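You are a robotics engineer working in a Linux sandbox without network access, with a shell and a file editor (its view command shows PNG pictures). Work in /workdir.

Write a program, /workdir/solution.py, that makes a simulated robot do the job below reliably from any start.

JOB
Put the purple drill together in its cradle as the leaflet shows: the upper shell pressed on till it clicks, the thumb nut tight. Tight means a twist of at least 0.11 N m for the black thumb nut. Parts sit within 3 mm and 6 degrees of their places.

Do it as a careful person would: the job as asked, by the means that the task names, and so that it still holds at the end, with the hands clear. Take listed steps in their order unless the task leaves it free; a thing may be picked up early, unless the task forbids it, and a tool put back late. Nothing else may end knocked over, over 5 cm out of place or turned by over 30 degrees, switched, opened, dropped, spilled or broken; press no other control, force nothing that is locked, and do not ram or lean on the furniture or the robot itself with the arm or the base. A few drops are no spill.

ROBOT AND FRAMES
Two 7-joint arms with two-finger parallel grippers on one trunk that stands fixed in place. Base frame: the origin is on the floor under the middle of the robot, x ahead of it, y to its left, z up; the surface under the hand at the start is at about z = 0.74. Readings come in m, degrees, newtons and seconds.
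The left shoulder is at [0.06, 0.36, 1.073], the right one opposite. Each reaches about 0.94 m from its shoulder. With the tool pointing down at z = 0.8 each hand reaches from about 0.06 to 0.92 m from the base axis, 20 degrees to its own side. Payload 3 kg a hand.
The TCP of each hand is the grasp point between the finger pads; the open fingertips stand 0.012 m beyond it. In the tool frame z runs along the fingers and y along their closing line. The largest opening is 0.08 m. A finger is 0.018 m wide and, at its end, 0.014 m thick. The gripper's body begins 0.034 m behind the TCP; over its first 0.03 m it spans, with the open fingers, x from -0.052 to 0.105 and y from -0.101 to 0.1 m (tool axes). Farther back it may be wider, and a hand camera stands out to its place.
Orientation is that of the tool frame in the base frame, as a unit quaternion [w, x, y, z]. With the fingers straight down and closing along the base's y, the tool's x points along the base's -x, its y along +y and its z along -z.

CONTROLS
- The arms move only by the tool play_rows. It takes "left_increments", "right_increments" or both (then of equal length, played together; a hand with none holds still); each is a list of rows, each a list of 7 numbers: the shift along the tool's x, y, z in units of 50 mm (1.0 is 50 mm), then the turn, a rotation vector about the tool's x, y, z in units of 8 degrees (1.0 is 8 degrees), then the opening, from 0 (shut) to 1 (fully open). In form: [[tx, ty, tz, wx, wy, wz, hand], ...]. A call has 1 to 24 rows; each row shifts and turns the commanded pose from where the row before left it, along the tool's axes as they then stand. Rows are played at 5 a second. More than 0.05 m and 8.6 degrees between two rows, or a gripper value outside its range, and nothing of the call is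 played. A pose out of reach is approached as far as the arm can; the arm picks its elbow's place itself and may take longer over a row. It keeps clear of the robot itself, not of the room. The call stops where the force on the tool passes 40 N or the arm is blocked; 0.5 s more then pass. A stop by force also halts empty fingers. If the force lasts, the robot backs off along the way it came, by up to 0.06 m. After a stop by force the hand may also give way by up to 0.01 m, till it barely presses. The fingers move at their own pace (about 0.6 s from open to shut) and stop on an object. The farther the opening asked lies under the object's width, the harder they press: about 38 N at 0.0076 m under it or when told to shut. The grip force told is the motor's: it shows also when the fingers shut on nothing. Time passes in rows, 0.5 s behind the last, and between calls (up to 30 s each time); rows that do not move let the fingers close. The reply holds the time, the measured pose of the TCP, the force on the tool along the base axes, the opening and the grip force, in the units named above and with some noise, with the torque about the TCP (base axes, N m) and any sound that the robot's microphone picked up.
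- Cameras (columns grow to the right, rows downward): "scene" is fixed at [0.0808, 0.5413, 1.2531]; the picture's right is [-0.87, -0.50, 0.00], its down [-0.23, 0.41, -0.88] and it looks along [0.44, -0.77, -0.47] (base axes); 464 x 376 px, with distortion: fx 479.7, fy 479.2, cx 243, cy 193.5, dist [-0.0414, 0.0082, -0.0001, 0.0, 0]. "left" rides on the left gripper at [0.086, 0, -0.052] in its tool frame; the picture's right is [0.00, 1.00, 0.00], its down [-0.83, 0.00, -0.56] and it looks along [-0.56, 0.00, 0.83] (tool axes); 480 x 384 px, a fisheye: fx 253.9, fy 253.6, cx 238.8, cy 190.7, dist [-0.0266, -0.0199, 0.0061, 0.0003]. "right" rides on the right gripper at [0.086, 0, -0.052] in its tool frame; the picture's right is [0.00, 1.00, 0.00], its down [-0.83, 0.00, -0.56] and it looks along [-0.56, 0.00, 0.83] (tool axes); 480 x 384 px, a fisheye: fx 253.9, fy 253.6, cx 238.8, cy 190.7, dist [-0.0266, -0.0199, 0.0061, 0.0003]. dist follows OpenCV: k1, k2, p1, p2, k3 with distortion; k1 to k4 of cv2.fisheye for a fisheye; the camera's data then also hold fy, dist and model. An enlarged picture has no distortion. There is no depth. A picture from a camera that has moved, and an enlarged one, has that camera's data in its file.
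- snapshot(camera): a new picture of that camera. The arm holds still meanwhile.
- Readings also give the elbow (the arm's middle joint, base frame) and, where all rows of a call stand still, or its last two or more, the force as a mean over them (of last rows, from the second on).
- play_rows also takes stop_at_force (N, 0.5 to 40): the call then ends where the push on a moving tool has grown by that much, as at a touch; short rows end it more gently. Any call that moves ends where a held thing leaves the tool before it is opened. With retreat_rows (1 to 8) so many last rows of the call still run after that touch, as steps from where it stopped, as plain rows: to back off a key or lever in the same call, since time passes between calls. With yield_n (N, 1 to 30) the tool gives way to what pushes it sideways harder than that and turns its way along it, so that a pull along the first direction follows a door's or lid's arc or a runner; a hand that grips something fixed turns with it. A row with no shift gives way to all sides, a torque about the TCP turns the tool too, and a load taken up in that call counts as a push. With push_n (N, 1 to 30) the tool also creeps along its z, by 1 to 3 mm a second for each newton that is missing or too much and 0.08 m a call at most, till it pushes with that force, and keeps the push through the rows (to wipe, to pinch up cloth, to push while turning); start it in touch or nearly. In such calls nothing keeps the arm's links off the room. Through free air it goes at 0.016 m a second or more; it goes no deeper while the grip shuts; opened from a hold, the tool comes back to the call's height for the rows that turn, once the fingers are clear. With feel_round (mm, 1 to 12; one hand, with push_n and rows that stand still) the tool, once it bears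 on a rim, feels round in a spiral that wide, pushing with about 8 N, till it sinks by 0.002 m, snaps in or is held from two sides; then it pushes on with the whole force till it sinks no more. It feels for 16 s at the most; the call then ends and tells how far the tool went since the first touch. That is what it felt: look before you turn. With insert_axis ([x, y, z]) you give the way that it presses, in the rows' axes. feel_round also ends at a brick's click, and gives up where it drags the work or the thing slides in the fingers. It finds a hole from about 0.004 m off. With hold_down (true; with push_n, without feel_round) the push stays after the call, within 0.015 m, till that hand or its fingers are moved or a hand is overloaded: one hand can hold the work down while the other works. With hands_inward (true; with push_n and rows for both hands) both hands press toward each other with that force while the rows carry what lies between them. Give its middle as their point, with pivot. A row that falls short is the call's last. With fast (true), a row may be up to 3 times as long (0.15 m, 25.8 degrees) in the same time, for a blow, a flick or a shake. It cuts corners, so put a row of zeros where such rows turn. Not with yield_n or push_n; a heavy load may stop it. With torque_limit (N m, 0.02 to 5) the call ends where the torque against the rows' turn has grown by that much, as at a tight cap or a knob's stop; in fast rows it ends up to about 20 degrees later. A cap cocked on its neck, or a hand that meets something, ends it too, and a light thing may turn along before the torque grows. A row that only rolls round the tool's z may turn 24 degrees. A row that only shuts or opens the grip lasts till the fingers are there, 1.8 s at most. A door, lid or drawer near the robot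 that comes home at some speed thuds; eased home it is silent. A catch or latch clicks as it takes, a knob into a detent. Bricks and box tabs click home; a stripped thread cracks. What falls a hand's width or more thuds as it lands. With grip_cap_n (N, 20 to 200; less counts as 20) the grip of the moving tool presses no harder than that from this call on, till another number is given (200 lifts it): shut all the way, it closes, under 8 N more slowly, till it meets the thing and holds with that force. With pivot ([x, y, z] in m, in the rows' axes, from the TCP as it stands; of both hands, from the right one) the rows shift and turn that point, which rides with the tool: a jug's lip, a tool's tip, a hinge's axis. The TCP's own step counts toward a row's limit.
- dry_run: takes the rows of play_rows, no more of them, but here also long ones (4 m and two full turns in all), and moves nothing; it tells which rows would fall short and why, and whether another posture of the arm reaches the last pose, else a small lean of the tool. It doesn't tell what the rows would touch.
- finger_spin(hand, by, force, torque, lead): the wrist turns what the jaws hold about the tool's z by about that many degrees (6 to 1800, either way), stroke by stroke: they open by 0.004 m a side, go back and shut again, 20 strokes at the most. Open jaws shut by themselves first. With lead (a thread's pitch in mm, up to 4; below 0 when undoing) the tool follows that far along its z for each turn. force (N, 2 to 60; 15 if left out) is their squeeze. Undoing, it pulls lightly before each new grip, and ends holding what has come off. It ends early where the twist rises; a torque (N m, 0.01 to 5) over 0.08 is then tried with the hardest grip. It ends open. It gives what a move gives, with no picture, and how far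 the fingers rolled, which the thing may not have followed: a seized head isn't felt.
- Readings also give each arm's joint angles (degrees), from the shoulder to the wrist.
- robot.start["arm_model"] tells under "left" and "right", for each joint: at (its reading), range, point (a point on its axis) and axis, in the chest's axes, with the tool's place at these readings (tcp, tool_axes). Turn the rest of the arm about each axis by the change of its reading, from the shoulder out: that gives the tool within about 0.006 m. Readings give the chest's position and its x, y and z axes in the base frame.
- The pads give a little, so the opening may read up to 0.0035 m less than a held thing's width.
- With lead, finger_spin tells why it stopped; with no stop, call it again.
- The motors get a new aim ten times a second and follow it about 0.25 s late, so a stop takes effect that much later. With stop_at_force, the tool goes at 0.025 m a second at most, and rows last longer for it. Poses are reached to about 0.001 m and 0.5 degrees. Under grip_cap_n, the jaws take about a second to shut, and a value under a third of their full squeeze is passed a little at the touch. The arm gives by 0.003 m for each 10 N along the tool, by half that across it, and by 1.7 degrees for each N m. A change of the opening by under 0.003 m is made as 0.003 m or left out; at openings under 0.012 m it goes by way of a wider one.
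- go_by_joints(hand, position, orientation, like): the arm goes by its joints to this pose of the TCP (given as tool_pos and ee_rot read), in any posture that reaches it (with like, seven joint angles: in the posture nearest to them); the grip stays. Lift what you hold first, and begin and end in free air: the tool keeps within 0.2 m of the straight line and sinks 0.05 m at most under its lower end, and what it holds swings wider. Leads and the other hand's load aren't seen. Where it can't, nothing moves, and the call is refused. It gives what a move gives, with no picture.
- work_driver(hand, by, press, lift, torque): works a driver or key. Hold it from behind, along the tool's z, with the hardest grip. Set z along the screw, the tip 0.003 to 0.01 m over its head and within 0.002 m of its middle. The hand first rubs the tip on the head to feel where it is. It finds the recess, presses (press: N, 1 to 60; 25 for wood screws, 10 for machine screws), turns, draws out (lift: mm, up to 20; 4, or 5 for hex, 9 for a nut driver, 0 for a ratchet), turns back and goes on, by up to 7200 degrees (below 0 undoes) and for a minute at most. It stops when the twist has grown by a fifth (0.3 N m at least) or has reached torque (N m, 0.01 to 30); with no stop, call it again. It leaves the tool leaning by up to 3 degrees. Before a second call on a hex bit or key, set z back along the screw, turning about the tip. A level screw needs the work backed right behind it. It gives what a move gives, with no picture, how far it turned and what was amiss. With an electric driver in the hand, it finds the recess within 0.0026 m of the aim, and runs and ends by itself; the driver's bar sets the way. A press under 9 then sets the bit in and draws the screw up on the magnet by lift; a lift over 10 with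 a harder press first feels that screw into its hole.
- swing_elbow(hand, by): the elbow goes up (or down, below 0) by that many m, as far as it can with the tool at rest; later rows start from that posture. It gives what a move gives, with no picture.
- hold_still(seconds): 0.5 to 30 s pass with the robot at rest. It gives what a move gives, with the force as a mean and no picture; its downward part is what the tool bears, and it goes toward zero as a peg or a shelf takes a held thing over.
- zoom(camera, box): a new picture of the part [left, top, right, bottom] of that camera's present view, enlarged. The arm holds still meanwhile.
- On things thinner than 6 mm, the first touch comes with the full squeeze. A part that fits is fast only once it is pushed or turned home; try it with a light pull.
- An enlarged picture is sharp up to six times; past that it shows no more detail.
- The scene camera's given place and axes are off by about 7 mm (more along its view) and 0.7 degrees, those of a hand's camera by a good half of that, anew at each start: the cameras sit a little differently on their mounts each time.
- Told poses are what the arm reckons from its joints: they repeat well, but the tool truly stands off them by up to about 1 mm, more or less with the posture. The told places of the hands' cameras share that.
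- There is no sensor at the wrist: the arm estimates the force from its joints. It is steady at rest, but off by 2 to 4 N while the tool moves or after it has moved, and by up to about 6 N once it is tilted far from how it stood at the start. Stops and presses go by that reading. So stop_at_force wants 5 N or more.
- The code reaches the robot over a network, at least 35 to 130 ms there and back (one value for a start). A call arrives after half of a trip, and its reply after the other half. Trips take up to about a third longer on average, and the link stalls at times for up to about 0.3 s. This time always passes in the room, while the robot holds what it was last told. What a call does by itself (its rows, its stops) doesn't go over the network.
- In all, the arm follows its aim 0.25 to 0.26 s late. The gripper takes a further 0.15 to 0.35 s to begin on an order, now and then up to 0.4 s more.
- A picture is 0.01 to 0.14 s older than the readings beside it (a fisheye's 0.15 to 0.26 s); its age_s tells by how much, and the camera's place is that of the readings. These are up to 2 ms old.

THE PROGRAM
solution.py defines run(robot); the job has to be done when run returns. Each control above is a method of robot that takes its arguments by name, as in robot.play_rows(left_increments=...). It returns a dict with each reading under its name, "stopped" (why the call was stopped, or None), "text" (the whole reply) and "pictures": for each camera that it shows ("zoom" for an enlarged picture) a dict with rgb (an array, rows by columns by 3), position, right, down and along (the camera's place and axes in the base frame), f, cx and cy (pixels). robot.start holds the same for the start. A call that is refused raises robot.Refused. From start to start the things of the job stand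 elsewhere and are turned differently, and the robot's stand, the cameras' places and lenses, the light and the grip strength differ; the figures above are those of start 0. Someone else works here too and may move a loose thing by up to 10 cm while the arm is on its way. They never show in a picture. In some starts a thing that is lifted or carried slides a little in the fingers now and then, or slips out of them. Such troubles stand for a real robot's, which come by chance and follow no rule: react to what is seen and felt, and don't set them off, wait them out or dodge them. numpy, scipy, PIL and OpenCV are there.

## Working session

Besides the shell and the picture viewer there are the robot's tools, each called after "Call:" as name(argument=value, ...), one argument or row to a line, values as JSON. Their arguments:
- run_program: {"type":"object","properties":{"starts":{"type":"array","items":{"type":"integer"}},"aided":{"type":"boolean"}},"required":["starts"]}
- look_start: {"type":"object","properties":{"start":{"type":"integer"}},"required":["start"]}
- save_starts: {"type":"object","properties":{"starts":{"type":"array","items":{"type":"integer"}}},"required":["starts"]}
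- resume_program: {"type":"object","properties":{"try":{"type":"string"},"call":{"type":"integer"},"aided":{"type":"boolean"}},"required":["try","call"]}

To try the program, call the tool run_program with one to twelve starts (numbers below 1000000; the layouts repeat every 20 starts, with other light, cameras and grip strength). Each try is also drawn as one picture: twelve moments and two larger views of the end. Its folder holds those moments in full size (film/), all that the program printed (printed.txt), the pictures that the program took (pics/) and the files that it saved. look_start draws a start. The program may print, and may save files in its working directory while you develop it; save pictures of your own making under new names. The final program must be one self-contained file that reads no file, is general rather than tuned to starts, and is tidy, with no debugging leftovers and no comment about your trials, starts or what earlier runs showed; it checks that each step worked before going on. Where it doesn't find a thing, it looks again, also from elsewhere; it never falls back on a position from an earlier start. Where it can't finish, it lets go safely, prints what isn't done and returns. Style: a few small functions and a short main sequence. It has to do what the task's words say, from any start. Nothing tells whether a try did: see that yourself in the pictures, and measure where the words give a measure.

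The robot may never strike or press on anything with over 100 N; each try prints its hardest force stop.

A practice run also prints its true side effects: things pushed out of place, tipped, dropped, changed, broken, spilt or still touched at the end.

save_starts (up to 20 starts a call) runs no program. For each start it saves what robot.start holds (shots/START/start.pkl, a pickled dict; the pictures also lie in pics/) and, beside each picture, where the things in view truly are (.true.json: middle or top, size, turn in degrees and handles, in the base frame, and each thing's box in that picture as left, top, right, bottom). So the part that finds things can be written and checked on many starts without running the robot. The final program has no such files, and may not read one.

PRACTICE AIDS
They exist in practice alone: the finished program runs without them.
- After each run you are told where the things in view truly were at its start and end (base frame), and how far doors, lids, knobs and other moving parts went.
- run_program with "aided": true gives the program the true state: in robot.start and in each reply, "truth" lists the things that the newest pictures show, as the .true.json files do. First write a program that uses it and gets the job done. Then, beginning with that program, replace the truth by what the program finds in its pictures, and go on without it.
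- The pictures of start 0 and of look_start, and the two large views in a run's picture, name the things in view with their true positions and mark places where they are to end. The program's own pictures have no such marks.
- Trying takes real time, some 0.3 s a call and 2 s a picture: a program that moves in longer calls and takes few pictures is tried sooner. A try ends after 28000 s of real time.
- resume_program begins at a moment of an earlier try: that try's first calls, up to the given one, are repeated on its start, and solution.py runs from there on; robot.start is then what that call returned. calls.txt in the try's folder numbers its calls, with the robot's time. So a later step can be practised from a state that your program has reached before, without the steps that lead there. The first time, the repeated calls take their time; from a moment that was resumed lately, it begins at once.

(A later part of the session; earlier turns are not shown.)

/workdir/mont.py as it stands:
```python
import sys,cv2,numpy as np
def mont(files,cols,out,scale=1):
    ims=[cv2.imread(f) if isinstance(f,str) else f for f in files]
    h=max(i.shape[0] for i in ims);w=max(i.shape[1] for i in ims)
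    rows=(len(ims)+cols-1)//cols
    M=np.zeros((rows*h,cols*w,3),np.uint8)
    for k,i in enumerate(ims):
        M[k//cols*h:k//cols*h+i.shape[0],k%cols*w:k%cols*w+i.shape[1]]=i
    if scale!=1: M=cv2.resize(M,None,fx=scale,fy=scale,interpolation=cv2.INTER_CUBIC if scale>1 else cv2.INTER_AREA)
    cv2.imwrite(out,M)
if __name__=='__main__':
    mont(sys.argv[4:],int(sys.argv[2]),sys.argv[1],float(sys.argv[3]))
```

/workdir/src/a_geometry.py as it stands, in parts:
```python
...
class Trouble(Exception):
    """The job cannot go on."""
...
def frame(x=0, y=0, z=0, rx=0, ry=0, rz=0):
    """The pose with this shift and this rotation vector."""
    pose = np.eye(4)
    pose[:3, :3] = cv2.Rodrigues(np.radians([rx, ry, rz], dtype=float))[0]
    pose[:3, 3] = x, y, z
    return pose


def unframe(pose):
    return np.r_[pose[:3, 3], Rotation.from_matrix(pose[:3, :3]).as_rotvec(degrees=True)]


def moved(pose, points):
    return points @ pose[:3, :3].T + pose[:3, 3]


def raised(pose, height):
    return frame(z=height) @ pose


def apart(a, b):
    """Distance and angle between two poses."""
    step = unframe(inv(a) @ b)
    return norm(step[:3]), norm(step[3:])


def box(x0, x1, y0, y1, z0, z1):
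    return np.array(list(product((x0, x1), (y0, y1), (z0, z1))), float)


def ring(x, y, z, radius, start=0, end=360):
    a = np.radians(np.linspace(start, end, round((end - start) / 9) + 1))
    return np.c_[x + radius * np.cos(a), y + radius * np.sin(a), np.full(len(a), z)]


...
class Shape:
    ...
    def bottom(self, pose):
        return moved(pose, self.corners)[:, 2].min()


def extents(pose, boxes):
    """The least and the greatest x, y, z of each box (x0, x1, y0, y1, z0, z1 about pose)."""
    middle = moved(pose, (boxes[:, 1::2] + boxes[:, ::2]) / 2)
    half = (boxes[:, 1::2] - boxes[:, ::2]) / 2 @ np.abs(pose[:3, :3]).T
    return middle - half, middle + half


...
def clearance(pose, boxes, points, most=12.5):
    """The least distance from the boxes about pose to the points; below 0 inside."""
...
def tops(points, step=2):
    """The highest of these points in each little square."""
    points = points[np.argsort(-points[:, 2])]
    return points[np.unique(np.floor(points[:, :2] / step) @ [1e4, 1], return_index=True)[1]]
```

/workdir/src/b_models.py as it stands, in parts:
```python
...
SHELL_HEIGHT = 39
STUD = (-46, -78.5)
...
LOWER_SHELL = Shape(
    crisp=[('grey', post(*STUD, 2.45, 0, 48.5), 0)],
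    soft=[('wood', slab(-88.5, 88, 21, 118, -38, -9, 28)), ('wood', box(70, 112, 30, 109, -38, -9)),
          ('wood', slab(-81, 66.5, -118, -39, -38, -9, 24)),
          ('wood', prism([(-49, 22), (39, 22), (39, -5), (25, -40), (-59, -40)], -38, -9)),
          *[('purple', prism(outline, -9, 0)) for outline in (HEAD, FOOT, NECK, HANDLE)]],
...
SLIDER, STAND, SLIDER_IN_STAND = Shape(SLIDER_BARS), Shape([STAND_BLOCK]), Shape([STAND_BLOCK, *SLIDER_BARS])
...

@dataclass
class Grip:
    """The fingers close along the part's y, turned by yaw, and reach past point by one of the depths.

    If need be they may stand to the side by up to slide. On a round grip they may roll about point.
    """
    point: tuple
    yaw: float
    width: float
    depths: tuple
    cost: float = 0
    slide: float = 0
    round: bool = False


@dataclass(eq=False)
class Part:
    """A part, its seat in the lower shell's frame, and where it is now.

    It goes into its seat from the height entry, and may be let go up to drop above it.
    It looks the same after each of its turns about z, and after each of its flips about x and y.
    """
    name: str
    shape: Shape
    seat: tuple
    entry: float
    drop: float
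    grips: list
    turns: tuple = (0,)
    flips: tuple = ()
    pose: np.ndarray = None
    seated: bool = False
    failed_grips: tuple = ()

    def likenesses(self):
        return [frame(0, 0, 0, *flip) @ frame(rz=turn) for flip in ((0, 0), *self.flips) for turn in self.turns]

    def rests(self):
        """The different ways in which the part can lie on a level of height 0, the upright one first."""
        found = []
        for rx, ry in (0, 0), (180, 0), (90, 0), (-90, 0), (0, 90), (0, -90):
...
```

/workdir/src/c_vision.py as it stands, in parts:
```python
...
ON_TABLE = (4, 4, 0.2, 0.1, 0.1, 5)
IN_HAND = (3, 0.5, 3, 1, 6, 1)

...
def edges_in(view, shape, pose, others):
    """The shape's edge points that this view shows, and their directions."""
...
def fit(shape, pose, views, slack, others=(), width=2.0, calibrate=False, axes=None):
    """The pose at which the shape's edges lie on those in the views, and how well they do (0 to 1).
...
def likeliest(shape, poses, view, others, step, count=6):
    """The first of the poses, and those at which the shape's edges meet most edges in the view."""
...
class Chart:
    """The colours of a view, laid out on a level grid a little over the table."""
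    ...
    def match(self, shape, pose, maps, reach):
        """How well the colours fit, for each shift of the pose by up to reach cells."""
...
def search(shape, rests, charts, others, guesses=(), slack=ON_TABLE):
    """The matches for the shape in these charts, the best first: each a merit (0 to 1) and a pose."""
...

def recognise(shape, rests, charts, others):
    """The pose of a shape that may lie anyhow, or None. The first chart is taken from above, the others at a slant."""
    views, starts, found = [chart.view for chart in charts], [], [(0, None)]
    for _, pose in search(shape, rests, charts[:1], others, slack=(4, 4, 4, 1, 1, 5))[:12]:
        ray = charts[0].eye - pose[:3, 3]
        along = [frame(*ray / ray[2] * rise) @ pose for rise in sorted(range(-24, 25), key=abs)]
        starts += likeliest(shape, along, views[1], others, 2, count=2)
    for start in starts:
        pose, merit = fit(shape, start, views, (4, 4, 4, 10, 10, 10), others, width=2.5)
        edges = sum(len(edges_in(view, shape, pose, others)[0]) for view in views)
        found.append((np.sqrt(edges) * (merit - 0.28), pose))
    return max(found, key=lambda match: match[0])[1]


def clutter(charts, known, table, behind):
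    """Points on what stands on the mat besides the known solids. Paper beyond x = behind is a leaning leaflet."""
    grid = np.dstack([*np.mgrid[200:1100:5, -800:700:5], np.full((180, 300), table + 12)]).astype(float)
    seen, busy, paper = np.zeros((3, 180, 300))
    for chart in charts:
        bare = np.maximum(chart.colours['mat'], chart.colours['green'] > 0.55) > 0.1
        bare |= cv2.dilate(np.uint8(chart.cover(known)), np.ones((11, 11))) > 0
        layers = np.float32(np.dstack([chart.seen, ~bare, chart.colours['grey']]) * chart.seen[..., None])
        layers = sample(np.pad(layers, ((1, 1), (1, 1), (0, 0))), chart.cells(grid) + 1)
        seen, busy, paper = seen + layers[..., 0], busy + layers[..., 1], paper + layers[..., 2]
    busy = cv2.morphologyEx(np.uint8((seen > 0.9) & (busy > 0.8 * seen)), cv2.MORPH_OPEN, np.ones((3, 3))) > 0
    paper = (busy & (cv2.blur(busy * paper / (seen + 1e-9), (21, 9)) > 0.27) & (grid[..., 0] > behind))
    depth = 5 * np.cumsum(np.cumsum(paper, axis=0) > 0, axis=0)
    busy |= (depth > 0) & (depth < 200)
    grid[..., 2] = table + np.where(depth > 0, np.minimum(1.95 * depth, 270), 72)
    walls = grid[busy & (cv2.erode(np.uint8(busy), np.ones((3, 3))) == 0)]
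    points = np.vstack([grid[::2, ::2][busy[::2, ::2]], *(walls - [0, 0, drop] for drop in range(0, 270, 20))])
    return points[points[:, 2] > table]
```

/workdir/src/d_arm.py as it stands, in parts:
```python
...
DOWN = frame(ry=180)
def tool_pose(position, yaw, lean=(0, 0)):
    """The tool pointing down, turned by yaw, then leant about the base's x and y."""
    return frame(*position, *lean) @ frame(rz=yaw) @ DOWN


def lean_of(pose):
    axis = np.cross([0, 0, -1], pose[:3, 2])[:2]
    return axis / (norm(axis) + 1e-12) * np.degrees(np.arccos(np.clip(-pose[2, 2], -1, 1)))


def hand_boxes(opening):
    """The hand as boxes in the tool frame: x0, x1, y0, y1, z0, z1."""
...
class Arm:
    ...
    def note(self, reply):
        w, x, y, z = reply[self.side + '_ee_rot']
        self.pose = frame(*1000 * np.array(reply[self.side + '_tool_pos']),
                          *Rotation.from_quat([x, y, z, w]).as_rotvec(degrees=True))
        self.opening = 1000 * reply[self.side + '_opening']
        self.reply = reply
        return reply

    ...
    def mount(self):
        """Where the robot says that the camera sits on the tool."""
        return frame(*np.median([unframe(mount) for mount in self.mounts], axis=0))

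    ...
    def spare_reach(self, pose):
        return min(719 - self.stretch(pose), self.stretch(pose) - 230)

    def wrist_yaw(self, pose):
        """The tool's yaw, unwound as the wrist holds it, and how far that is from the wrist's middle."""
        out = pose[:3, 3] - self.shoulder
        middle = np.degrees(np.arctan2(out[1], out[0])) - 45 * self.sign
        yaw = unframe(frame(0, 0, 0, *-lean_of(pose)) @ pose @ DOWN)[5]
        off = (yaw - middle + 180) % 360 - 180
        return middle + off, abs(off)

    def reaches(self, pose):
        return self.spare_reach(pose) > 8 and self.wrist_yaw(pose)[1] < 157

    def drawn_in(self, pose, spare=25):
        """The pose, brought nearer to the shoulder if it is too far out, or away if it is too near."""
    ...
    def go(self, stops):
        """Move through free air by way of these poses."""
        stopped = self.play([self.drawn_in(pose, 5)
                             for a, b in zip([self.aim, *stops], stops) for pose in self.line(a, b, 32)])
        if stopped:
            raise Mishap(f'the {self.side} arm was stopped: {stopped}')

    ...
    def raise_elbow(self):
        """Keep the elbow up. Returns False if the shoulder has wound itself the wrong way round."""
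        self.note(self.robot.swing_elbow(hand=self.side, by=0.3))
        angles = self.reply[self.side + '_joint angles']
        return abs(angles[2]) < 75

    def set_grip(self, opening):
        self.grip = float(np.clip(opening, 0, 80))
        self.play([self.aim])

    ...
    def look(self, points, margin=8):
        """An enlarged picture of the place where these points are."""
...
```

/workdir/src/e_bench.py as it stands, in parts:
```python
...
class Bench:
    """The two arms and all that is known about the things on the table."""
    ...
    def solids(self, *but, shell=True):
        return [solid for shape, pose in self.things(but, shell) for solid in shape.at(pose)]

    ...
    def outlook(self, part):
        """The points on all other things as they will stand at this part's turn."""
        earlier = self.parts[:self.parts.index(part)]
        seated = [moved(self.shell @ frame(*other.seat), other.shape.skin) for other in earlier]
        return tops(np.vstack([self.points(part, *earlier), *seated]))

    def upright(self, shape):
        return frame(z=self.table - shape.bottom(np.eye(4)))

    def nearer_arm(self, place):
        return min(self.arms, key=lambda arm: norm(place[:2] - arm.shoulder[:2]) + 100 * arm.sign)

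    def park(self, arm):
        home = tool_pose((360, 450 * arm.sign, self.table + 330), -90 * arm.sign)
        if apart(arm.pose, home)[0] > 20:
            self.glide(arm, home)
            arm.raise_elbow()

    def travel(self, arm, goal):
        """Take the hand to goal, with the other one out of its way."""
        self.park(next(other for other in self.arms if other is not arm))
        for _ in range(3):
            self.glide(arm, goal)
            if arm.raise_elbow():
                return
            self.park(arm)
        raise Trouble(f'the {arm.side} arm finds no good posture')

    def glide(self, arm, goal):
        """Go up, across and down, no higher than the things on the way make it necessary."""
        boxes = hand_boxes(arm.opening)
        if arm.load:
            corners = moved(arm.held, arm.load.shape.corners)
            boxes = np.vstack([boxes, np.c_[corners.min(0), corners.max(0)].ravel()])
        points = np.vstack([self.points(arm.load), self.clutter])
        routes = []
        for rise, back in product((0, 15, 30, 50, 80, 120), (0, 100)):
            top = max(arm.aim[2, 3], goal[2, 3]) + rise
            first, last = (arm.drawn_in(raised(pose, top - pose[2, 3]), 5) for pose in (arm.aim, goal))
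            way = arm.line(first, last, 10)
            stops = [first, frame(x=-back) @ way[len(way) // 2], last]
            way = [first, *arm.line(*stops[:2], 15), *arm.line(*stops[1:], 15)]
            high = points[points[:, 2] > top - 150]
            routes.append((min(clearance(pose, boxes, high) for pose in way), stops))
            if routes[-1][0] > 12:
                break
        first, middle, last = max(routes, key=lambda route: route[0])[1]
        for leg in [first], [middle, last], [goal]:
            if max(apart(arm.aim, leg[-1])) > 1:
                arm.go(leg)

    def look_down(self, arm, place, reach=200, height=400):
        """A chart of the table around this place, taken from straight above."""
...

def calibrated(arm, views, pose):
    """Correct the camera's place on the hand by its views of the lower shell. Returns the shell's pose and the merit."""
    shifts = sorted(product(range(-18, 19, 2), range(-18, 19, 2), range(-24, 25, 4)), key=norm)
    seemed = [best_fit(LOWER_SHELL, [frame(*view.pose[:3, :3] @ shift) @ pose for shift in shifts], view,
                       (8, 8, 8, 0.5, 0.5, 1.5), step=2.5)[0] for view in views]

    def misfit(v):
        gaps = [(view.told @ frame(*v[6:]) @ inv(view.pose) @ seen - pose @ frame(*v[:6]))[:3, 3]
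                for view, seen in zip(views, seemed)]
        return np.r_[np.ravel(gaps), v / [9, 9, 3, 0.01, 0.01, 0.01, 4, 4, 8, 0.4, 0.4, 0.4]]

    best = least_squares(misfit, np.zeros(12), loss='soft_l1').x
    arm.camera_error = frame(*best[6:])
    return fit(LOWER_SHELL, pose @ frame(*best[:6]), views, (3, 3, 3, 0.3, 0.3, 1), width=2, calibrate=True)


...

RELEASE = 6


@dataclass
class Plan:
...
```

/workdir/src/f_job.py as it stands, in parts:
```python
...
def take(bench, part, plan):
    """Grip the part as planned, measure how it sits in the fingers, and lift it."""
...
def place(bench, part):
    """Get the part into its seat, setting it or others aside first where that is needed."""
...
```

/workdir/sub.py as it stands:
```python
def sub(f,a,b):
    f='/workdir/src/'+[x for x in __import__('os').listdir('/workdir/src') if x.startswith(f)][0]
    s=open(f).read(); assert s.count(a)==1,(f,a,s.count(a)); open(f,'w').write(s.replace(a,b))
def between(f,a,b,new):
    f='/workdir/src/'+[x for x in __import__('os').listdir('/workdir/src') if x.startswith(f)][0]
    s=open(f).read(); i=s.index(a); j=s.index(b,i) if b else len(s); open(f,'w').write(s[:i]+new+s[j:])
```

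View /workdir/tmp/a.png

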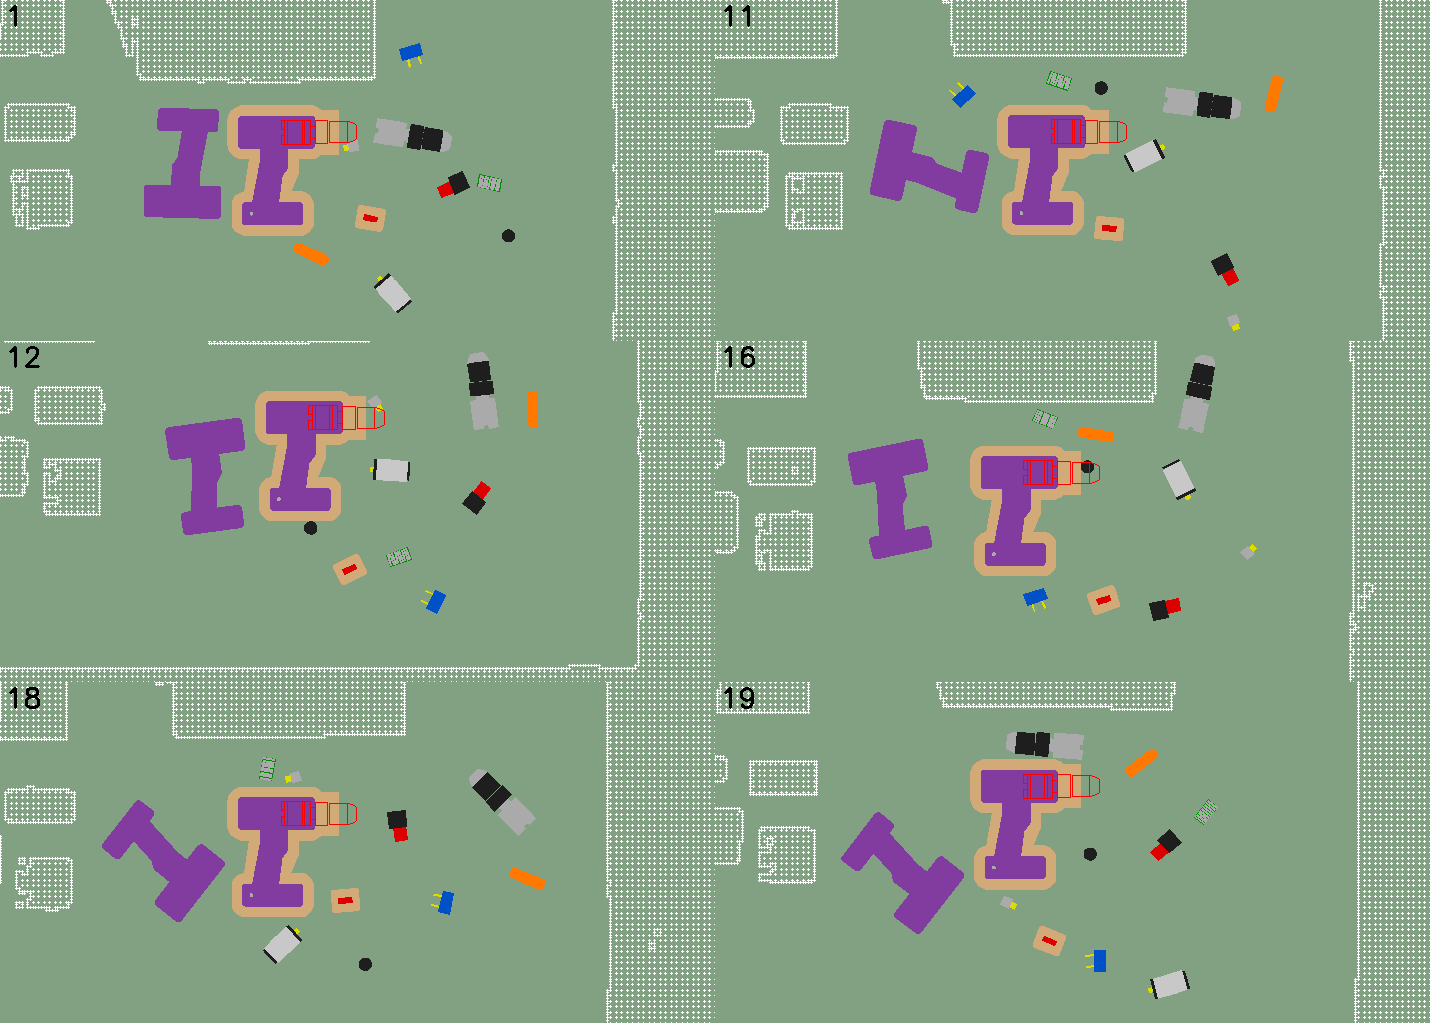

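```bash
cd /workdir && python - <<'EOF'
from sub import *
# ---- geometry / models
sub('a','''def box(x0, x1''','''def tilt_of(pose):
    return np.degrees(np.arccos(np.clip(pose[2, 2], -1, 1)))


def box(x0, x1''')
sub('b','''    seated: bool = False
    failed_grips''','''    upset: bool = False
    seated: bool = False
    failed_grips''')
sub('b','''    It looks the same after each of its turns about z, and after each of its flips about x and y.
''','''    It looks the same after each of its turns about z, and after each of its flips about x and y.
    While it is upset, it may lie anyhow and its pose is only a guess.
''')
# ---- vision
sub('c',"IN_HAND = (3, 0.5, 3, 1, 6, 1)","ANY_HEIGHT = (4, 4, 4, 1, 1, 5)\nIN_HAND = (3, 0.5, 3, 1, 6, 1)")
between('c','def recognise(','def clutter(','''def recognise(shape, rests, charts, others, guesses=()):
    """The pose of a shape that may lie anyhow, or None. The first chart is taken from above, the others at a slant."""
    views, starts, found = [chart.view for chart in charts], list(guesses), [(0, None)]
    for _, pose in search(shape, rests, charts[:1], others, slack=ANY_HEIGHT)[:12]:
        ray = charts[0].eye - pose[:3, 3]
        along = [frame(*ray / ray[2] * rise) @ pose for rise in sorted(range(-24, 25), key=abs)]
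        starts += likeliest(shape, along, views[1], others, 2, count=2)
    for start in starts:
        pose, merit = fit(shape, start, views, (4, 4, 4, 10, 10, 10), others, width=2.5)
        edges = sum(len(edges_in(view, shape, pose, others)[0]) for view in views)
        found.append((np.sqrt(edges) * (merit - 0.33), pose))
    return max(found, key=lambda match: match[0])[1]


def seen_shift(shape, a, b, view, others):
    """How far the shape's edges move across the view between two poses."""
    points, tangents = edges_in(view, shape, a, others)
    if not len(points):
        return 0
    across = np.cross(tangents @ a[:3, :3].T, moved(a, points) - view.pose[:3, 3])
    return np.percentile(np.abs(((moved(b, points) - moved(a, points)) * across).sum(1)) / norm(across, axis=1), 90)


''')
# ---- arm
sub('d','''    def set_grip(self''','''    def unwind(self):
        """Take up the present pose again, in a posture like the one at the start."""
        x, y, z, w = Rotation.from_matrix(self.pose[:3, :3]).as_quat().tolist()
        self.note(self.robot.go_by_joints(hand=self.side, position=(self.pose[:3, 3] / 1000).tolist(),
                                          orientation=[w, x, y, z], like=self.robot.start[self.side + '_joint angles']))
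        self.aim = self.pose

    def set_grip(self''')
# ---- bench
between('e','''    def park(self, arm):''','''def calibrated(''','''    def park(self, arm):
        home = tool_pose((400, 450 * arm.sign, self.table + 330), -90 * arm.sign)
        if apart(arm.pose, home)[0] > 20:
            self.glide(arm, home)
            if not arm.raise_elbow():
                arm.unwind()

    def travel(self, arm, goal):
        """Take the hand to goal, with the other one out of its way."""
        self.park(next(other for other in self.arms if other is not arm))
        self.glide(arm, goal)
        if not arm.raise_elbow():
            self.park(arm)
            self.glide(arm, goal)
            arm.raise_elbow()

    def glide(self, arm, goal):
        """Go up, across and down, no higher than the things on the way make it necessary."""
        boxes = hand_boxes(arm.opening)
        if arm.load:
            corners = moved(arm.held, arm.load.shape.corners)
            boxes = np.vstack([boxes, np.c_[corners.min(0), corners.max(0)].ravel()])
        points = np.vstack([self.points(arm.load), self.clutter])
        routes = []
        for rise, back in product((0, 15, 30, 50, 80, 120), (0, 100)):
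            top = max(arm.aim[2, 3], goal[2, 3]) + rise
            first, last = (arm.drawn_in(raised(pose, top - pose[2, 3]), 5) for pose in (arm.aim, goal))
            way = arm.line(first, last, 10)
            stops = [first, frame(x=-back) @ way[len(way) // 2], last]
            way = [first, *arm.line(*stops[:2], 15), *arm.line(*stops[1:], 15)]
            high = points[points[:, 2] > top - 150]
            routes.append((min(self.room(pose, boxes, high) for pose in way), stops))
            if routes[-1][0] > 12:
                break
        first, middle, last = max(routes, key=lambda route: route[0])[1]
        for leg in [first], [middle, last], [goal]:
            if max(apart(arm.aim, leg[-1])) > 1:
                arm.go(leg)

    def room(self, tool, boxes, points):
        """How much room these boxes about the tool have, to the table and to these points."""
        return min(clearance(tool, boxes, points), 2 * (extents(tool, boxes)[0][:, 2].min() - self.table))

    def look_at(self, arm, points, yaw, slant, distance):
        """A view of these points, with the hand turned inward by yaw and the camera at a slant to the vertical."""
        turn = tool_pose((0, 0, 0), -arm.sign * yaw) @ frame(ry=22 - slant)
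        back, middle = -(turn @ frame(ry=-22))[:3, 2], (points.min(0) + points.max(0)) / 2
        for farther in range(0, 200, 20):
            tool = arm.drawn_in(frame(*middle + (distance + farther) * back) @ turn @ frame(*-arm.mount[:3, 3]), 35)
            if clearance(tool, hand_boxes(80), self.clutter) > 12:
                break
        self.travel(arm, tool)
        return arm.look(points)

    def look_down(self, arm, place, reach=200, height=400):
        """A view of the table around this place, taken from straight above."""
        out = place[:2] - arm.shoulder[:2]
        yaw = min(180, 195 - arm.sign * np.degrees(np.arctan2(out[1], out[0])))
        return self.look_at(arm, box(-reach, reach, -reach, reach, 0, 0) + [*place[:2], self.table], yaw, 0, height)

    def survey(self, shift=(0, 0)):
        """Views that cover the part of the table which the arms reach."""
        right, left = self.arms
        tiles = [(left, 470, 330), (left, 770, 330), (right, 470, -230), (right, 470, -510),
                 (right, 770, -510), (right, 770, -230), (right, 770, 50), (right, 470, 50)]
        return [self.look_down(arm, np.add((x, y), shift)) for arm, x, y in tiles]

    def charts(self, views):
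        return [Chart(view, self.table) for view in views]

    def calibrate(self, arm):
        """See the empty shell from all round, to learn its place and the camera's place on the hand."""
        points = moved(self.shell, LOWER_SHELL.points[LOWER_SHELL.points[:, 2] < 1])
        points = np.vstack([points, moved(self.shell, np.array([*STUD, 30]))])
        views = [self.look_at(arm, points, yaw, slant, 205)
                 for yaw, slant in ((180, -3), (170, 30), (100, 5), (80, 40), (0, 15), (-10, 45), (-55, 25))]
        pose, merit = calibrated(arm, views, self.shell)
        if merit < 0.5:
            raise Trouble(f'the {arm.side} camera did not make out the lower shell')
        arm.shell = self.shell = pose
        self.table = pose[2, 3] - SHELL_HEIGHT

    def explore(self):
        """Find the cradle, the parts and whatever else stands about."""
        for arm in self.arms:
            arm.raise_elbow()
        for shift in (0, 0), (-60, 90), (40, -90):
            views = self.survey(shift)
            matches = search(LOWER_SHELL, [self.upright(LOWER_SHELL)], self.charts(views), [], slack=(6, 6, 8, 0.3, 0.3, 5))
            if matches:
                break
        else:
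            raise Trouble('the cradle was not found')
        self.shell = raised(matches[0][1], self.table + SHELL_HEIGHT - matches[0][1][2, 3])
        self.clutter = clutter(self.charts(views), self.solids(), self.table, self.shell[0, 3] + 120)
        for arm in self.arms[::-1]:
            self.calibrate(arm)
        charts = self.charts(views)
        for part in sorted(self.parts, key=lambda part: -part.shape.length):
            part.pose = self.spot(part, charts)
        self.clutter = clutter(charts, self.solids(), self.table, self.shell[0, 3] + 120)

    def spot(self, part, charts, guesses=()):
        """Where these charts show the part standing upright on the table (the slider in its stand), or None."""
        shape, stand = part.shape, self.stand
        if shape is SLIDER:
            shape, self.stand = SLIDER_IN_STAND, None
        matches = search(shape, [self.upright(shape)], charts, self.solids(part), guesses)
        self.stand = matches[0][1] if matches and shape is SLIDER_IN_STAND else stand
        return matches[0][1] if matches else None

    def sweeps(self, part):
        """Views of the place where the part was, then of the whole table."""
        if part.pose is not None:
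            yield [self.look_down(self.nearer_arm(part.pose[:3, 3]), part.pose[:3, 3])]
        for shift in (-50, 80), (30, -70):
            yield self.survey(shift)

    def find(self, part):
        """Search for the part, however it may lie, on the table or on the drill."""
        rests = [raised(rest, self.table + rise) for rest in part.rests() for rise in (0, 37, 62)]
        for charts in map(self.charts, self.sweeps(part)):
            if part.shape is SLIDER:
                self.spot(part, charts)
            places = []
            for _, pose in search(part.shape, rests, charts, self.solids(part), slack=ANY_HEIGHT):
                if all(norm(pose[:2, 3] - place[:2]) > 30 for place in places):
                    places.append(pose[:3, 3])
            if any(self.identify(part, place, rests) for place in places[:3]):
                return
        raise Trouble(f'the {part.name} was not found')

    def identify(self, part, place, rests):
        """See this place from three sides. If the part is there, note how it lies."""
        arm, reach = self.nearer_arm(place), part.shape.length / 2 + 30
        around = box(-reach, reach, -reach, reach, 0, 0) + place
        views = [self.look_down(arm, place, reach + 10, 250), *(self.look_at(arm, around, yaw, 28, 215) for yaw in (110, 0))]
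        guesses = [] if part.pose is None else [part.pose]
        pose = recognise(part.shape, rests, self.charts(views), self.solids(part), guesses)
        if pose is None:
            return False
        pose = min((pose @ same for same in part.likenesses()), key=tilt_of)
        up = np.eye(3)[np.abs(pose[2, :3]).argmax()] * np.sign(pose[2, :3])
        if pose[2, :3] @ up > np.cos(np.radians(5)):
            pose = pose @ frame(0, 0, 0, *np.degrees(np.cross(up, pose[2, :3])))
            gap = part.shape.bottom(pose) - self.table
            pose = raised(pose, -gap if gap < 1.2 else 0)
        part.pose, part.upset = pose, tilt_of(pose) > 1 or part.shape.bottom(pose) > self.table + 3
        return True

    def locate(self, part):
        """Measure the part from close above, and search for it if it is no longer as it was."""
        was = part.pose
        if was is not None and not part.upset:
            view = self.look_down(self.nearer_arm(was[:3, 3]), was[:3, 3], part.shape.length / 2 + 35, 240)
            pose = self.spot(part, self.charts([view]), [was, was @ frame(rz=180)])
            if pose is not None and apart(was, pose)[0] < 15:
                part.pose = pose
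                return
        self.find(part)


''')
between('e','''@dataclass
class Plan:''',None,'''@dataclass
class Plan:
    """The arm takes the part with the tool at grip (in the part's frame) and lets go lift above goal.

    Only a grip that is square to the part's faces is good enough for seating it.
    A push takes the part to goal as well, with the shut fingers starting at grip.
    """
    cost: float
    arm: Arm
    grip: np.ndarray
    width: float
    square: bool = False
    opening: float = None
    goal: np.ndarray = None
    lift: float = 0
    action: str = 'seat'


@cache
def upright_holds(bench, part):
    """Every way in which an arm could hold the upright part, the plainest first."""
    found = []
    for grip in part.grips:
        slides = np.unique(grip.slide * np.linspace(-1, 1, 5))
        for flip, pitch, roll, depth, slide in product((0, 180), range(-30, 31, 6), range(-24, 25, 6), grip.depths, slides):
            skew = 0 if grip.round else np.radians(abs(roll))
            if depth - grip.width / 2 * np.tan(skew) < 3:
                continue
            pivot = 0 if grip.round else depth / 2
            tool = (frame(*grip.point, rz=grip.yaw + flip) @ DOWN @ frame(x=slide, ry=pitch)
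                    @ frame(z=pivot, rx=roll) @ frame(z=depth - pivot - 12))
            cost = (grip.cost + 0.7 * abs(pitch) + 1.2 * abs(roll) + 60 * skew + 2 * abs(slide)
                    + min(6, 3 * (grip.depths[0] - depth)))
            width = grip.width * np.cos(skew) + depth * np.sin(skew)
            found += [Plan(cost + 3 * (arm.sign + 1), arm, tool, width, skew == 0) for arm in bench.arms]
    return sorted(found, key=lambda plan: plan.cost)


def pinch(shape, tool):
    """The tool centred on what lies between its pads, and the width of that; None if the pads would not hold it."""
    points = moved(inv(tool), shape.skin)
    points = points[(np.abs(points[:, 0]) < 10) & (np.abs(points[:, 2]) < 13)]
    core = points[(np.abs(points[:, 0]) < 7) & (points[:, 2] < 10)]
    if len(core) < 10 or not np.ptp(points[:, 1]) - 0.4 < np.ptp(core[:, 1]) < 70:
        return None
    low, high = core[:, 1].min(), core[:, 1].max()
    pads = core[core[:, 1] < low + 0.7], core[core[:, 1] > high - 0.7]
    if min(map(len, pads)) < 6 or norm((pads[0].mean(0) - pads[1].mean(0))[::2]) > 3:
        return None
    return tool @ frame(y=(low + high) / 2), high - low


def righting(part, grip, width):
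    """The most nearly upright way to put the part down from this grip: its cost, its pose over height 0, and the fall."""
    downs = inv(RELEASE_LEANS)[:, :3, 2] * -1
    hand = np.vstack([box(*limits) for limits in hand_boxes(width + RELEASE)])
    lowest = (moved(inv(grip), part.shape.corners) @ downs.T).max(0)
    lifts = np.maximum(0, (hand @ downs.T).max(0) + 2.5 - lowest)
    ups = np.array([(inv(grip) @ same)[:3, 2] for same in part.likenesses()])
    tilts = np.degrees(np.arccos(np.clip((ups @ -downs.T).max(0), -1, 1)))
    costs = tilts + 0.6 * lifts + 5 * np.maximum(0, lifts - 12) + 4 * (1 - downs[:, 2])
    best = costs.argmin()
    return costs[best], raised(RELEASE_LEANS[best], lowest[best]) @ inv(grip), lifts[best]


@cache
def righting_holds(bench, part, up):
    """Every way to hold the part when this direction of it points up; first those that set it most nearly upright."""
    up, found, lines = np.array(up) / norm(up), [], []
    level = [axis for axis in np.eye(3) if abs(axis @ up) < 0.7]
    for line in level + [moved(frame(0, 0, 0, *axis * roll), np.cross(axis, up)) for axis in level for roll in (0, -22, 22)]:
        if abs(line @ up) < 0.45 and all(abs(line @ other) < 0.99 * norm(line) for other in lines):
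            lines.append(line / norm(line))
    for line, side in product(lines, (1, -1)):
        square = np.eye(4)
        across = np.cross(up, side * line) / norm(np.cross(up, line))
        square[:3, :3] = np.array([across, side * line, np.cross(across, side * line)]).T
        points = moved(inv(square), part.shape.corners)
        low, high = points.min(0), points.max(0)
        for x, z, pitch in product(np.linspace(low[0] + 6, high[0] - 6, 5), np.linspace(low[2] + 3, high[2] - 6, 4),
                                   range(-24, 49, 6)):
            held = pinch(part.shape, square @ frame(x, 0, z, ry=pitch) @ frame(z=-6))
            if held:
                cost = righting(part, *held)[0] + 0.15 * abs(pitch) + 0.15 * norm(held[0][:3, 3])
                found += [Plan(cost + 3 * (arm.sign + 1), arm, *held) for arm in bench.arms]
    found.sort(key=lambda plan: plan.cost)
    return [replace(plan, cost=0.6 * (plan.cost - found[0].cost)) for plan in found]


def holds(bench, part):
    if tilt_of(part.pose) < 1:
        return upright_holds(bench, part)
    return righting_holds(bench, part, tuple(part.pose[2, :3].round(2)))


def strain(bench, arm, tool):
    """What it costs to be at the limit of the arm's reach, or close to the clutter."""
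    if not arm.reaches(tool):
        return np.inf
    return (0.5 * max(0, 35 - arm.spare_reach(tool)) + 0.3 * max(0, arm.wrist_yaw(tool)[1] - 135)
            + np.interp(clearance(tool, hand_boxes(50), bench.clutter), (-10, 2, 8), (300, 18, 0)))


def taking(bench, plan, part, pose, points):
    """The plan, with the opening that gets the fingers round the part at this pose."""
    tool = pose @ plan.grip
    if (not plan.arm.reaches(tool) or bench.room(tool, hand_boxes(plan.width + 3), points) < 0.3
            or clearance(plan.grip, hand_boxes(plan.width + 2), part.shape.skin, 1) < 0.2):
        return replace(plan, cost=np.inf)
    spare, side = max((min(side, bench.room(tool, hand_boxes(plan.width + 2 * side), points)), side)
                      for side in (6, 4, 2.5, 1.5))
    failures = sum(arm is plan.arm and max(apart(grip, plan.grip)) < 15 for arm, grip in part.failed_grips)
    cost = strain(bench, plan.arm, tool) + 3 * max(0, 4 - spare) ** 2 + apart(plan.arm.pose, tool)[1] / 40 + 4 * failures ** 2
    return replace(plan, cost=plan.cost + cost, opening=plan.width + 2 * side)


def leaving(bench, plan, goal, drop, points):
    """The plan, with the least height over goal at which the fingers can let go."""
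    cost = strain(bench, plan.arm, goal @ plan.grip)
    for lift in range(drop + 1) if cost < np.inf else ():
        if bench.room(raised(goal, lift) @ plan.grip, hand_boxes(plan.width + RELEASE), points) > 1.2:
            return replace(plan, cost=plan.cost + cost + 1.5 * lift, goal=goal, lift=lift)
    return replace(plan, cost=np.inf)


def cheapest(plans, step, limit=np.inf):
    """The best that step makes of these plans, which come in the order of their costs."""
    best = Plan(np.inf, None, None, 0)
    for plan in plans:
        if plan.cost >= min(best.cost, limit):
            break
        best = min(best, step(plan), key=lambda plan: plan.cost)
    return best


def easiest(bench, part, points, limit=np.inf):
    """The easiest way to take the part from among these points."""
    return cheapest(holds(bench, part), lambda plan: taking(bench, plan, part, part.pose, points), limit)


def seating(bench, plan, part, points):
    if plan.cost == np.inf or not plan.square:
        return replace(plan, cost=np.inf)
    seats = [plan.arm.shell @ frame(*part.seat, rz=turn) for turn in part.turns]
    seats = sorted(seats, key=lambda seat: plan.arm.wrist_yaw(seat @ plan.grip)[1])[:6]
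    return min((leaving(bench, plan, seat, part.drop, points) for seat in seats), key=lambda plan: plan.cost)


def free_places(bench, part, points):
    """Bare places on the mat where the part could be set down, the handiest first."""
    places = np.mgrid[440:700:20, -460:460:20].reshape(2, -1).T
    space = KDTree(np.vstack([points, bench.clutter])[:, :2]).query(places)[0] - part.shape.length / 2
    cost = (norm(places - bench.shell[:2, 3], axis=1) + 0.5 * norm(places - part.pose[:2, 3], axis=1)
            + 20 * np.maximum(0, 45 - space))
    return places[np.argsort(cost)[:64:8]]


def setting_aside(bench, plan, part):
    """The plan, ending at a free place: as nearly upright as it can, and so that the part is easy to seat from there."""
    now, later = bench.points(part), bench.outlook(part)
    second = cheapest(upright_holds(bench, part), lambda plan: seating(bench, plan, part, later))
    rest, fall = bench.upright(part.shape), 0
    if bench.room(rest @ plan.grip, hand_boxes(plan.width + RELEASE), np.zeros((0, 3))) < 1 or tilt_of(plan.grip) < 135:
        _, rest, fall = righting(part, plan.grip, plan.width)
        rest = frame(*-rest[:2, 3], bench.table + fall) @ rest

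    def cost(goal):
        again = taking(bench, second, part, goal, later).cost if tilt_of(goal) < 1 and second.arm else 0
        return (min(1000, leaving(bench, replace(plan, cost=0), goal, 3, now).cost) + min(200, again)
                + 0.003 * norm(lean_of(goal @ plan.grip)) * plan.arm.wrist_yaw(goal @ plan.grip)[1])

    goals = [frame(*place, rz=yaw) @ rest for place in free_places(bench, part, np.vstack([now, later]))
             for yaw in range(0, 360, 30)]
    return replace(plan, goal=min(goals, key=cost), action='set down')


def push_along(bench, part, way, distance, points):
    """The best way to push the part so far in this level direction with the shut fingers."""
    goal, boxes, body = frame(*distance * way) @ part.pose, hand_boxes(0), moved(part.pose, part.shape.skin)
    behind = np.r_[body.mean(0)[:2] + way * (((body - body.mean(0))[:, :2] @ way).min() - 30), body[:, 2].min()]
    heading, plans = np.degrees(np.arctan2(way[1], way[0])), []
    for arm, yaw, lean in product(bench.arms, range(0, 360, 30), (0, 15, 30)):
        out = (behind - arm.shoulder)[:2] / norm((behind - arm.shoulder)[:2])
        tool = tool_pose(behind, heading + yaw, (lean * out[1], -lean * out[0]))
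        tool = raised(tool, behind[2] + 3 - extents(tool, boxes[[0, 3]])[0][:, 2].min())
        plans.append(Plan(0.5 * lean + 8 * bool(yaw % 90) + 3 * (arm.sign + 1), arm, tool, 0, goal=goal, action='push'))

    def placed(plan):
        tool = plan.grip
        for _ in range(6):
            tool = frame(*way * (clearance(tool, boxes, body) - 3)) @ tool
        path = [frame(*way * gone) @ tool for gone in np.linspace(0, distance + 3, 5)] + [raised(tool, 40)]
        if not all(plan.arm.reaches(pose) and bench.room(pose, boxes, points) > 2 for pose in path):
            return replace(plan, cost=np.inf)
        return replace(plan, cost=plan.cost + max(strain(bench, plan.arm, pose) for pose in path), grip=inv(part.pose) @ tool)

    return cheapest(sorted(plans, key=lambda plan: plan.cost), placed)


def pushing(bench, part, limit):
    """The best push that makes a hemmed-in part easy to take."""
    points, later, best = bench.points(part), bench.outlook(part), Plan(limit, None, None, 0)
    body = tops(moved(part.pose, part.shape.skin), 4)
    obstacles = np.vstack([points, bench.clutter])
    obstacles = KDTree(obstacles[obstacles[:, 2] > part.shape.bottom(part.pose) + 3, :2])
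    gap = min(4, obstacles.query(body[:, :2])[0].min() - 1.5)
    for distance, way in product((25, 50, 80, 120, 170), ring(0, 0, 0, 1)[:-1, :2]):
        if 0.3 * distance > best.cost or not 380 < part.pose[0, 3] + distance * way[0] or any(
                obstacles.query(body[:, :2] + gone * way)[0].min() < gap for gone in range(5, distance + 10, 5)):
            continue
        goal = frame(*distance * way) @ part.pose
        push = push_along(bench, part, way, distance, points)
        rest = best.cost - push.cost - 0.3 * distance
        if rest > 0:
            after = cheapest(holds(bench, part), lambda plan: taking(bench, plan, part, goal, later), min(rest, 45))
            best = min(best, replace(push, cost=push.cost + 0.3 * distance + after.cost), key=lambda plan: plan.cost)
    return best if best.arm else None


def choose(bench, part, seat):
    """The best thing to do with the part: take it to its seat if it may go there, or to a free place, or push it free."""
    points, plans = bench.points(part), holds(bench, part)
    first = easiest(bench, part, points)
    push = first.cost > HEMMED_IN and pushing(bench, part, min(200, first.cost))
    if push:
        return push
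    if first.cost == np.inf:
        raise Trouble(f'there is no way to grip the {part.name}')
    if seat and tilt_of(part.pose) < 1:
        limit = first.cost + cheapest(plans, lambda plan: seating(bench, plan, part, points)).cost + 35
        direct = cheapest(plans, lambda plan: seating(bench, taking(bench, plan, part, part.pose, points), part, points), limit)
        if direct.cost < limit:
            return direct
    return setting_aside(bench, first, part)


def in_the_way(bench):
    """A part to move first: one that would be hemmed in at its turn, or a neighbour that hems it in."""
    loose = [part for part in bench.parts if not part.seated and part.pose is not None and not part.upset]
    for part in loose:
        wanted = min(200, easiest(bench, part, bench.outlook(part), 90).cost - 35)
        if wanted < 5:
            continue
        if easiest(bench, part, bench.points(part), wanted).cost < wanted:
            return part
        for other in loose:
            if (other is not part and apart(other.pose, part.pose)[0] < 200
                    and easiest(bench, part, bench.points(part, other), wanted).cost < min(wanted, HEMMED_IN)
                    and easiest(bench, other, bench.points(other), HEMMED_IN).cost < HEMMED_IN):
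                return other
        if wanted > HEMMED_IN and pushing(bench, part, wanted):
            return part
    return None
''')
sub('e',"RELEASE = 6\n","RELEASE = 6\nHEMMED_IN = 70\nRELEASE_LEANS = np.array([DOWN @ frame(ry=pitch) @ frame(rx=roll) for pitch in range(-24, 73, 3) for roll in range(-30, 31, 6)])\n")
EOF
cat > t6.py <<'EOF'
from dev import *
import sys
KEY=['drill gearbox','drill motor','trigger switch','direction slider','speed control board','work light','contact block','upper drill shell','bit holder','black thumb nut']
CL=pickle.load(open('tmp/clutter.pkl','rb'))
class Rb: pass
def bench_of(s):
    r=Rb(); r.start=pickle.load(open(f'shots/{s}/start.pkl','rb')); b=Bench(r); V,T=survey(s)
    b.shell=T['lower drill shell']; b.stand=T['direction slider']; b.clutter=CL[s]
    for a in b.arms: a.shell=b.shell
    for p,k in zip(b.parts,KEY): p.pose=T[k]
    return b
def desc(p,m):
    z=(m.pose@p.grip)[:3,:3].T@[0,0,-1]
    o=f'{p.arm.side[0].upper()}{p.cost:.0f}'+(f' p{-np.degrees(np.arcsin(z[0])):.0f}' if abs(z[0])>.01 else '')+(f' r{np.degrees(np.arcsin(z[1])):.0f}' if abs(z[1])>.01 else '')
    if p.action=='push': return o+f' PUSH{(p.goal-m.pose)[:2,3].round()}'
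    return o+(f' l{p.lift}' if p.lift else '')+(f' s{(p.opening-p.width)/2:.1f}' if p.opening-p.width<7.9 else '')
def simulate(b,o):
    t0=time.time(); ok=True
    for part in b.parts:
        o+='|'
        try:
            for k in range(8):
                aside=in_the_way(b); m=aside or part
                p=choose(b,m,aside is None); d=desc(p,m); m.pose=p.goal
                if p.cost>25 or p.action!='seat': o+=m.name.split()[-1][:3]+' '+d
                if p.action=='seat': break
                o+=' >> '
            else: o+='LOOP'; ok=False
        except Trouble: o+=m.name+' NONE'; ok=False
        part.pose=b.shell@frame(*part.seat); part.seated=True
    print(o,f'{time.time()-t0:.0f}s',flush=True); return ok
if __name__=='__main__':
  for s in map(int,sys.argv[1:]): simulate(bench_of(s),f'{s:2d}')
EOF
export OMP_NUM_THREADS=1; timeout 560 python t6.py 1 11 12 > tmp/o1.txt & timeout 560 python t6.py 19 16 18 > tmp/o2.txt; wait; cat tmp/o1.txt tmp/o2.txt
```

```text
 1|lig R2 >> blo R136 p-6 r13 PUSH[ 8. 24.] >> ||||||blo R108 p-24 >> ||| 371s
11|||||boa R88 p24 >> ||blo L14 p-6 >> |||nut R41 p12 86s
19|gearbox NONE|mot R54 r12 l13||||lig R31 p-6 >> |||hol R27 p6| 140s
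16|hol R24 >> nut R10 >> gea R61 p-18 r-17 l12||||boa R115 p24 >> ||||| 60s
18|boa L39 p-6 >> lig L115 p18 s1.5 >> gea R1 >> |mot L31 r-6 l11|||||||| 38s
```

```bash
cd /workdir && cat > t20.py <<'EOF'
from t6 import *
import json
for s,i in (1,6),(11,4),(16,4),(18,5),(19,0),(12,5),(0,1):
    b=bench_of(s); part=b.parts[i]
    T=[t for t in json.load(open(glob.glob(f'shots/{s}/pics/*scene.true.json')[0]))['things'] if 'leaflet' in t['name']] if 1 else []
    c=b.clutter; near=c[(abs(c[:,1]-np.clip(part.pose[1,3],b.shell[1,3]-150,b.shell[1,3]+150))<6)&(c[:,0]>b.shell[0,3])]
    print(s,part.name,unframe(part.pose).round(),[(t['centre'],t['size'],t['yaw']) for t in T],'front',near[:,0].min(),'at 100 high',near[near[:,2]>840,0].min())
    pts=b.outlook(part) if s not in (12,18) else b.points(part)
    p=easiest(b,part,pts)
    if p.arm:
        tool=part.pose@p.grip; B=hand_boxes(50)
        print('   ',desc(p,part),'base',[round(q.cost) for q in holds(b,part) if q.grip is p.grip],'reach',round(p.arm.spare_reach(tool)),'clut',[round(float(clearance(tool,B[[k]],c)),1) for k in range(len(B))],'room',round(b.room(tool,hand_boxes(p.opening),pts),1))
EOF
OMP_NUM_THREADS=1 python t20.py
```

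```text
1 contact block [ 885. -198.  751.    0.    0.  -73.] [([0.923, 0.087, 0.873], [0.42, 0.193, 0.265], -90.0)] front 835.0 at 100 high 890.0
    R256 p-18 base [35, 41] reach 15 clut [12.5, 12.5, 12.5, 12.5, 12.5, 12.5, -6.2, -7.2, 12.5, 12.5, 12.5, 1.3, 12.5] room 5.5
11 speed board [833. -76. 751.   0.   0. -18.] [] front 880.0 at 100 high 940.0
    R88 p24 base [57, 63] reach 18 clut [12.5, 12.5, 12.5, 10.7, 12.5, 12.5, 12.5, 12.5, 12.5, 2.0, 12.5, 12.5, 12.5] room 4.3
16 speed board [838. -50. 751.   0.   0. 158.] [] front 870.0 at 100 high 930.0
    R104 p24 base [33, 39] reach 9 clut [12.5, 12.5, 12.5, 4.6, 9.2, 11.9, 11.5, 11.3, 12.5, 0.9, 12.5, 12.5, 12.5] room 2.1
18 work light [807.  12. 750.   0.   0. 105.] [([0.977, 0.02, 0.873], [0.42, 0.193, 0.265], -89.0)] front 880.0 at 100 high 930.0
    L115 p18 s1.5 base [52, 58] reach 12 clut [12.5, 12.5, 12.5, 12.5, 12.5, 12.5, 12.5, 12.5, 12.5, 3.9, 12.5, 12.5, 12.5] room 0.9
19 gearbox [866. -50. 762.   0.   0.  86.] [] front 935.0 at 100 high 990.0
12 work light [ 869. -131.  750.   -0.   -0. -144.] [] front 985.0 at 100 high 1040.0
0 motor [779. -99. 758.   0.   0. -78.] [] front 830.0 at 100 high 880.0
    R42 p-6 base [34, 40] reach 53 clut [12.5, 12.5, 12.5, 12.5, 12.5, 12.5, 10.4, 5.6, 12.5, 12.5, 12.5, 12.5, 12.5] room 6.8
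```

```bash
cd /workdir && python - <<'EOF'
from sub import *
between('e','''def pushing(bench''','''def choose(bench''','''def pushing(bench, part, limit):
    """The best push that makes a hemmed-in part easier to take, or None."""
    points, later, best = bench.points(part), bench.outlook(part), Plan(min(limit, 200), None, None, 0)
    body = tops(moved(part.pose, part.shape.skin), 4)[:, :2]
    obstacles = np.vstack([points, bench.clutter])
    obstacles = KDTree(obstacles[obstacles[:, 2] > part.shape.bottom(part.pose) + 3, :2])
    gap = min(4, obstacles.query(body)[0].min() - 1.5)
    for distance, way in product((25, 55, 100, 150), ring(0, 0, 0, 1)[:-1:2, :2]):
        goal = frame(*distance * way) @ part.pose
        if goal[0, 3] < 400 or any(obstacles.query(body + gone * way)[0].min() < gap for gone in range(5, distance + 10, 5)):
            continue
        push = push_along(bench, part, way, distance, points)
        spare = best.cost - 0.5 * push.cost - 0.1 * distance
        after = cheapest(holds(bench, part)[::3], lambda plan: taking(bench, plan, part, goal, later), min(spare, 80))
        if DEBUG: print(distance,way.round(2),round(push.cost) if push.arm else None,after.cost)
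        if after.cost < spare:
            best = replace(push, cost=0.5 * push.cost + 0.1 * distance + after.cost)
    return best if best.arm else None


''')
sub('e',"pushing(bench, part, min(200, first.cost))","pushing(bench, part, first.cost)")
sub('e',"if wanted > HEMMED_IN and pushing(","if wanted == 200 and pushing(")
sub('e',"HEMMED_IN = 70\n","HEMMED_IN = 70\nDEBUG=0\n")
EOF
cat > t21.py <<'EOF'
from t6 import *
import dev
dev.DEBUG=1
for a in sys.argv[1:]:
    s,i=map(int,a.split(':')); b=bench_of(s); part=b.parts[i]; t0=time.time(); print('==',a)
    p=pushing(b,part,200); print(p and desc(p,part),time.time()-t0)
EOF
export OMP_NUM_THREADS=1; python t21.py 1:6 12:5 > tmp/o1.txt & python t21.py 19:0 > tmp/o2.txt; wait; cat tmp/o1.txt tmp/o2.txt | grep -v "None inf" | cut -c1-60; grep -c "None inf" tmp/o?.txt
```

```text
== 1:6
25 [1. 0.] 199 270.81862617139285
25 [0.95 0.31] 280 364.7066215285674
25 [0.81 0.59] 174 298.60097479392846
25 [0.59 0.81] 166 145.97709352750135
25 [0.31 0.95] 20 112.8003289727432
25 [0. 1.] 29 121.12114211230887
25 [-0.31  0.95] 25 134.21632833099108
25 [-0.59  0.81] 326 inf
25 [-0.81  0.59] 319 inf
25 [-0.59 -0.81] 333 inf
25 [-0.31 -0.95] 326 inf
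25 [-0. -1.] 319 inf
25 [ 0.31 -0.95] 235 inf
25 [ 0.59 -0.81] 207 inf
25 [ 0.81 -0.59] 192 inf
25 [ 0.95 -0.31] 311 inf
55 [1. 0.] 322 inf
55 [0.95 0.31] 329 inf
55 [0.81 0.59] 327 inf
55 [-0.81  0.59] 316 inf
55 [-0.59 -0.81] 333 inf
55 [-0.31 -0.95] 326 inf
55 [-0. -1.] 319 inf
55 [ 0.31 -0.95] 289 inf
55 [ 0.59 -0.81] 312 inf
55 [ 0.81 -0.59] 309 inf
55 [ 0.95 -0.31] 314 inf
100 [-0.31 -0.95] 326 inf
100 [-0. -1.] 319 inf
100 [ 0.31 -0.95] 295 inf
100 [ 0.59 -0.81] 282 inf
150 [-0.31 -0.95] 326 inf
150 [-0. -1.] 319 inf
150 [ 0.31 -0.95] 285 inf
R125 p-6 r13 PUSH[ 8. 24.] 16.76504158973694
== 12:5
None 7.291480541229248
== 19:0
25 [0.31 0.95] 15 inf
None 20.704038381576538
tmp/o1.txt:58
tmp/o2.txt:17
```

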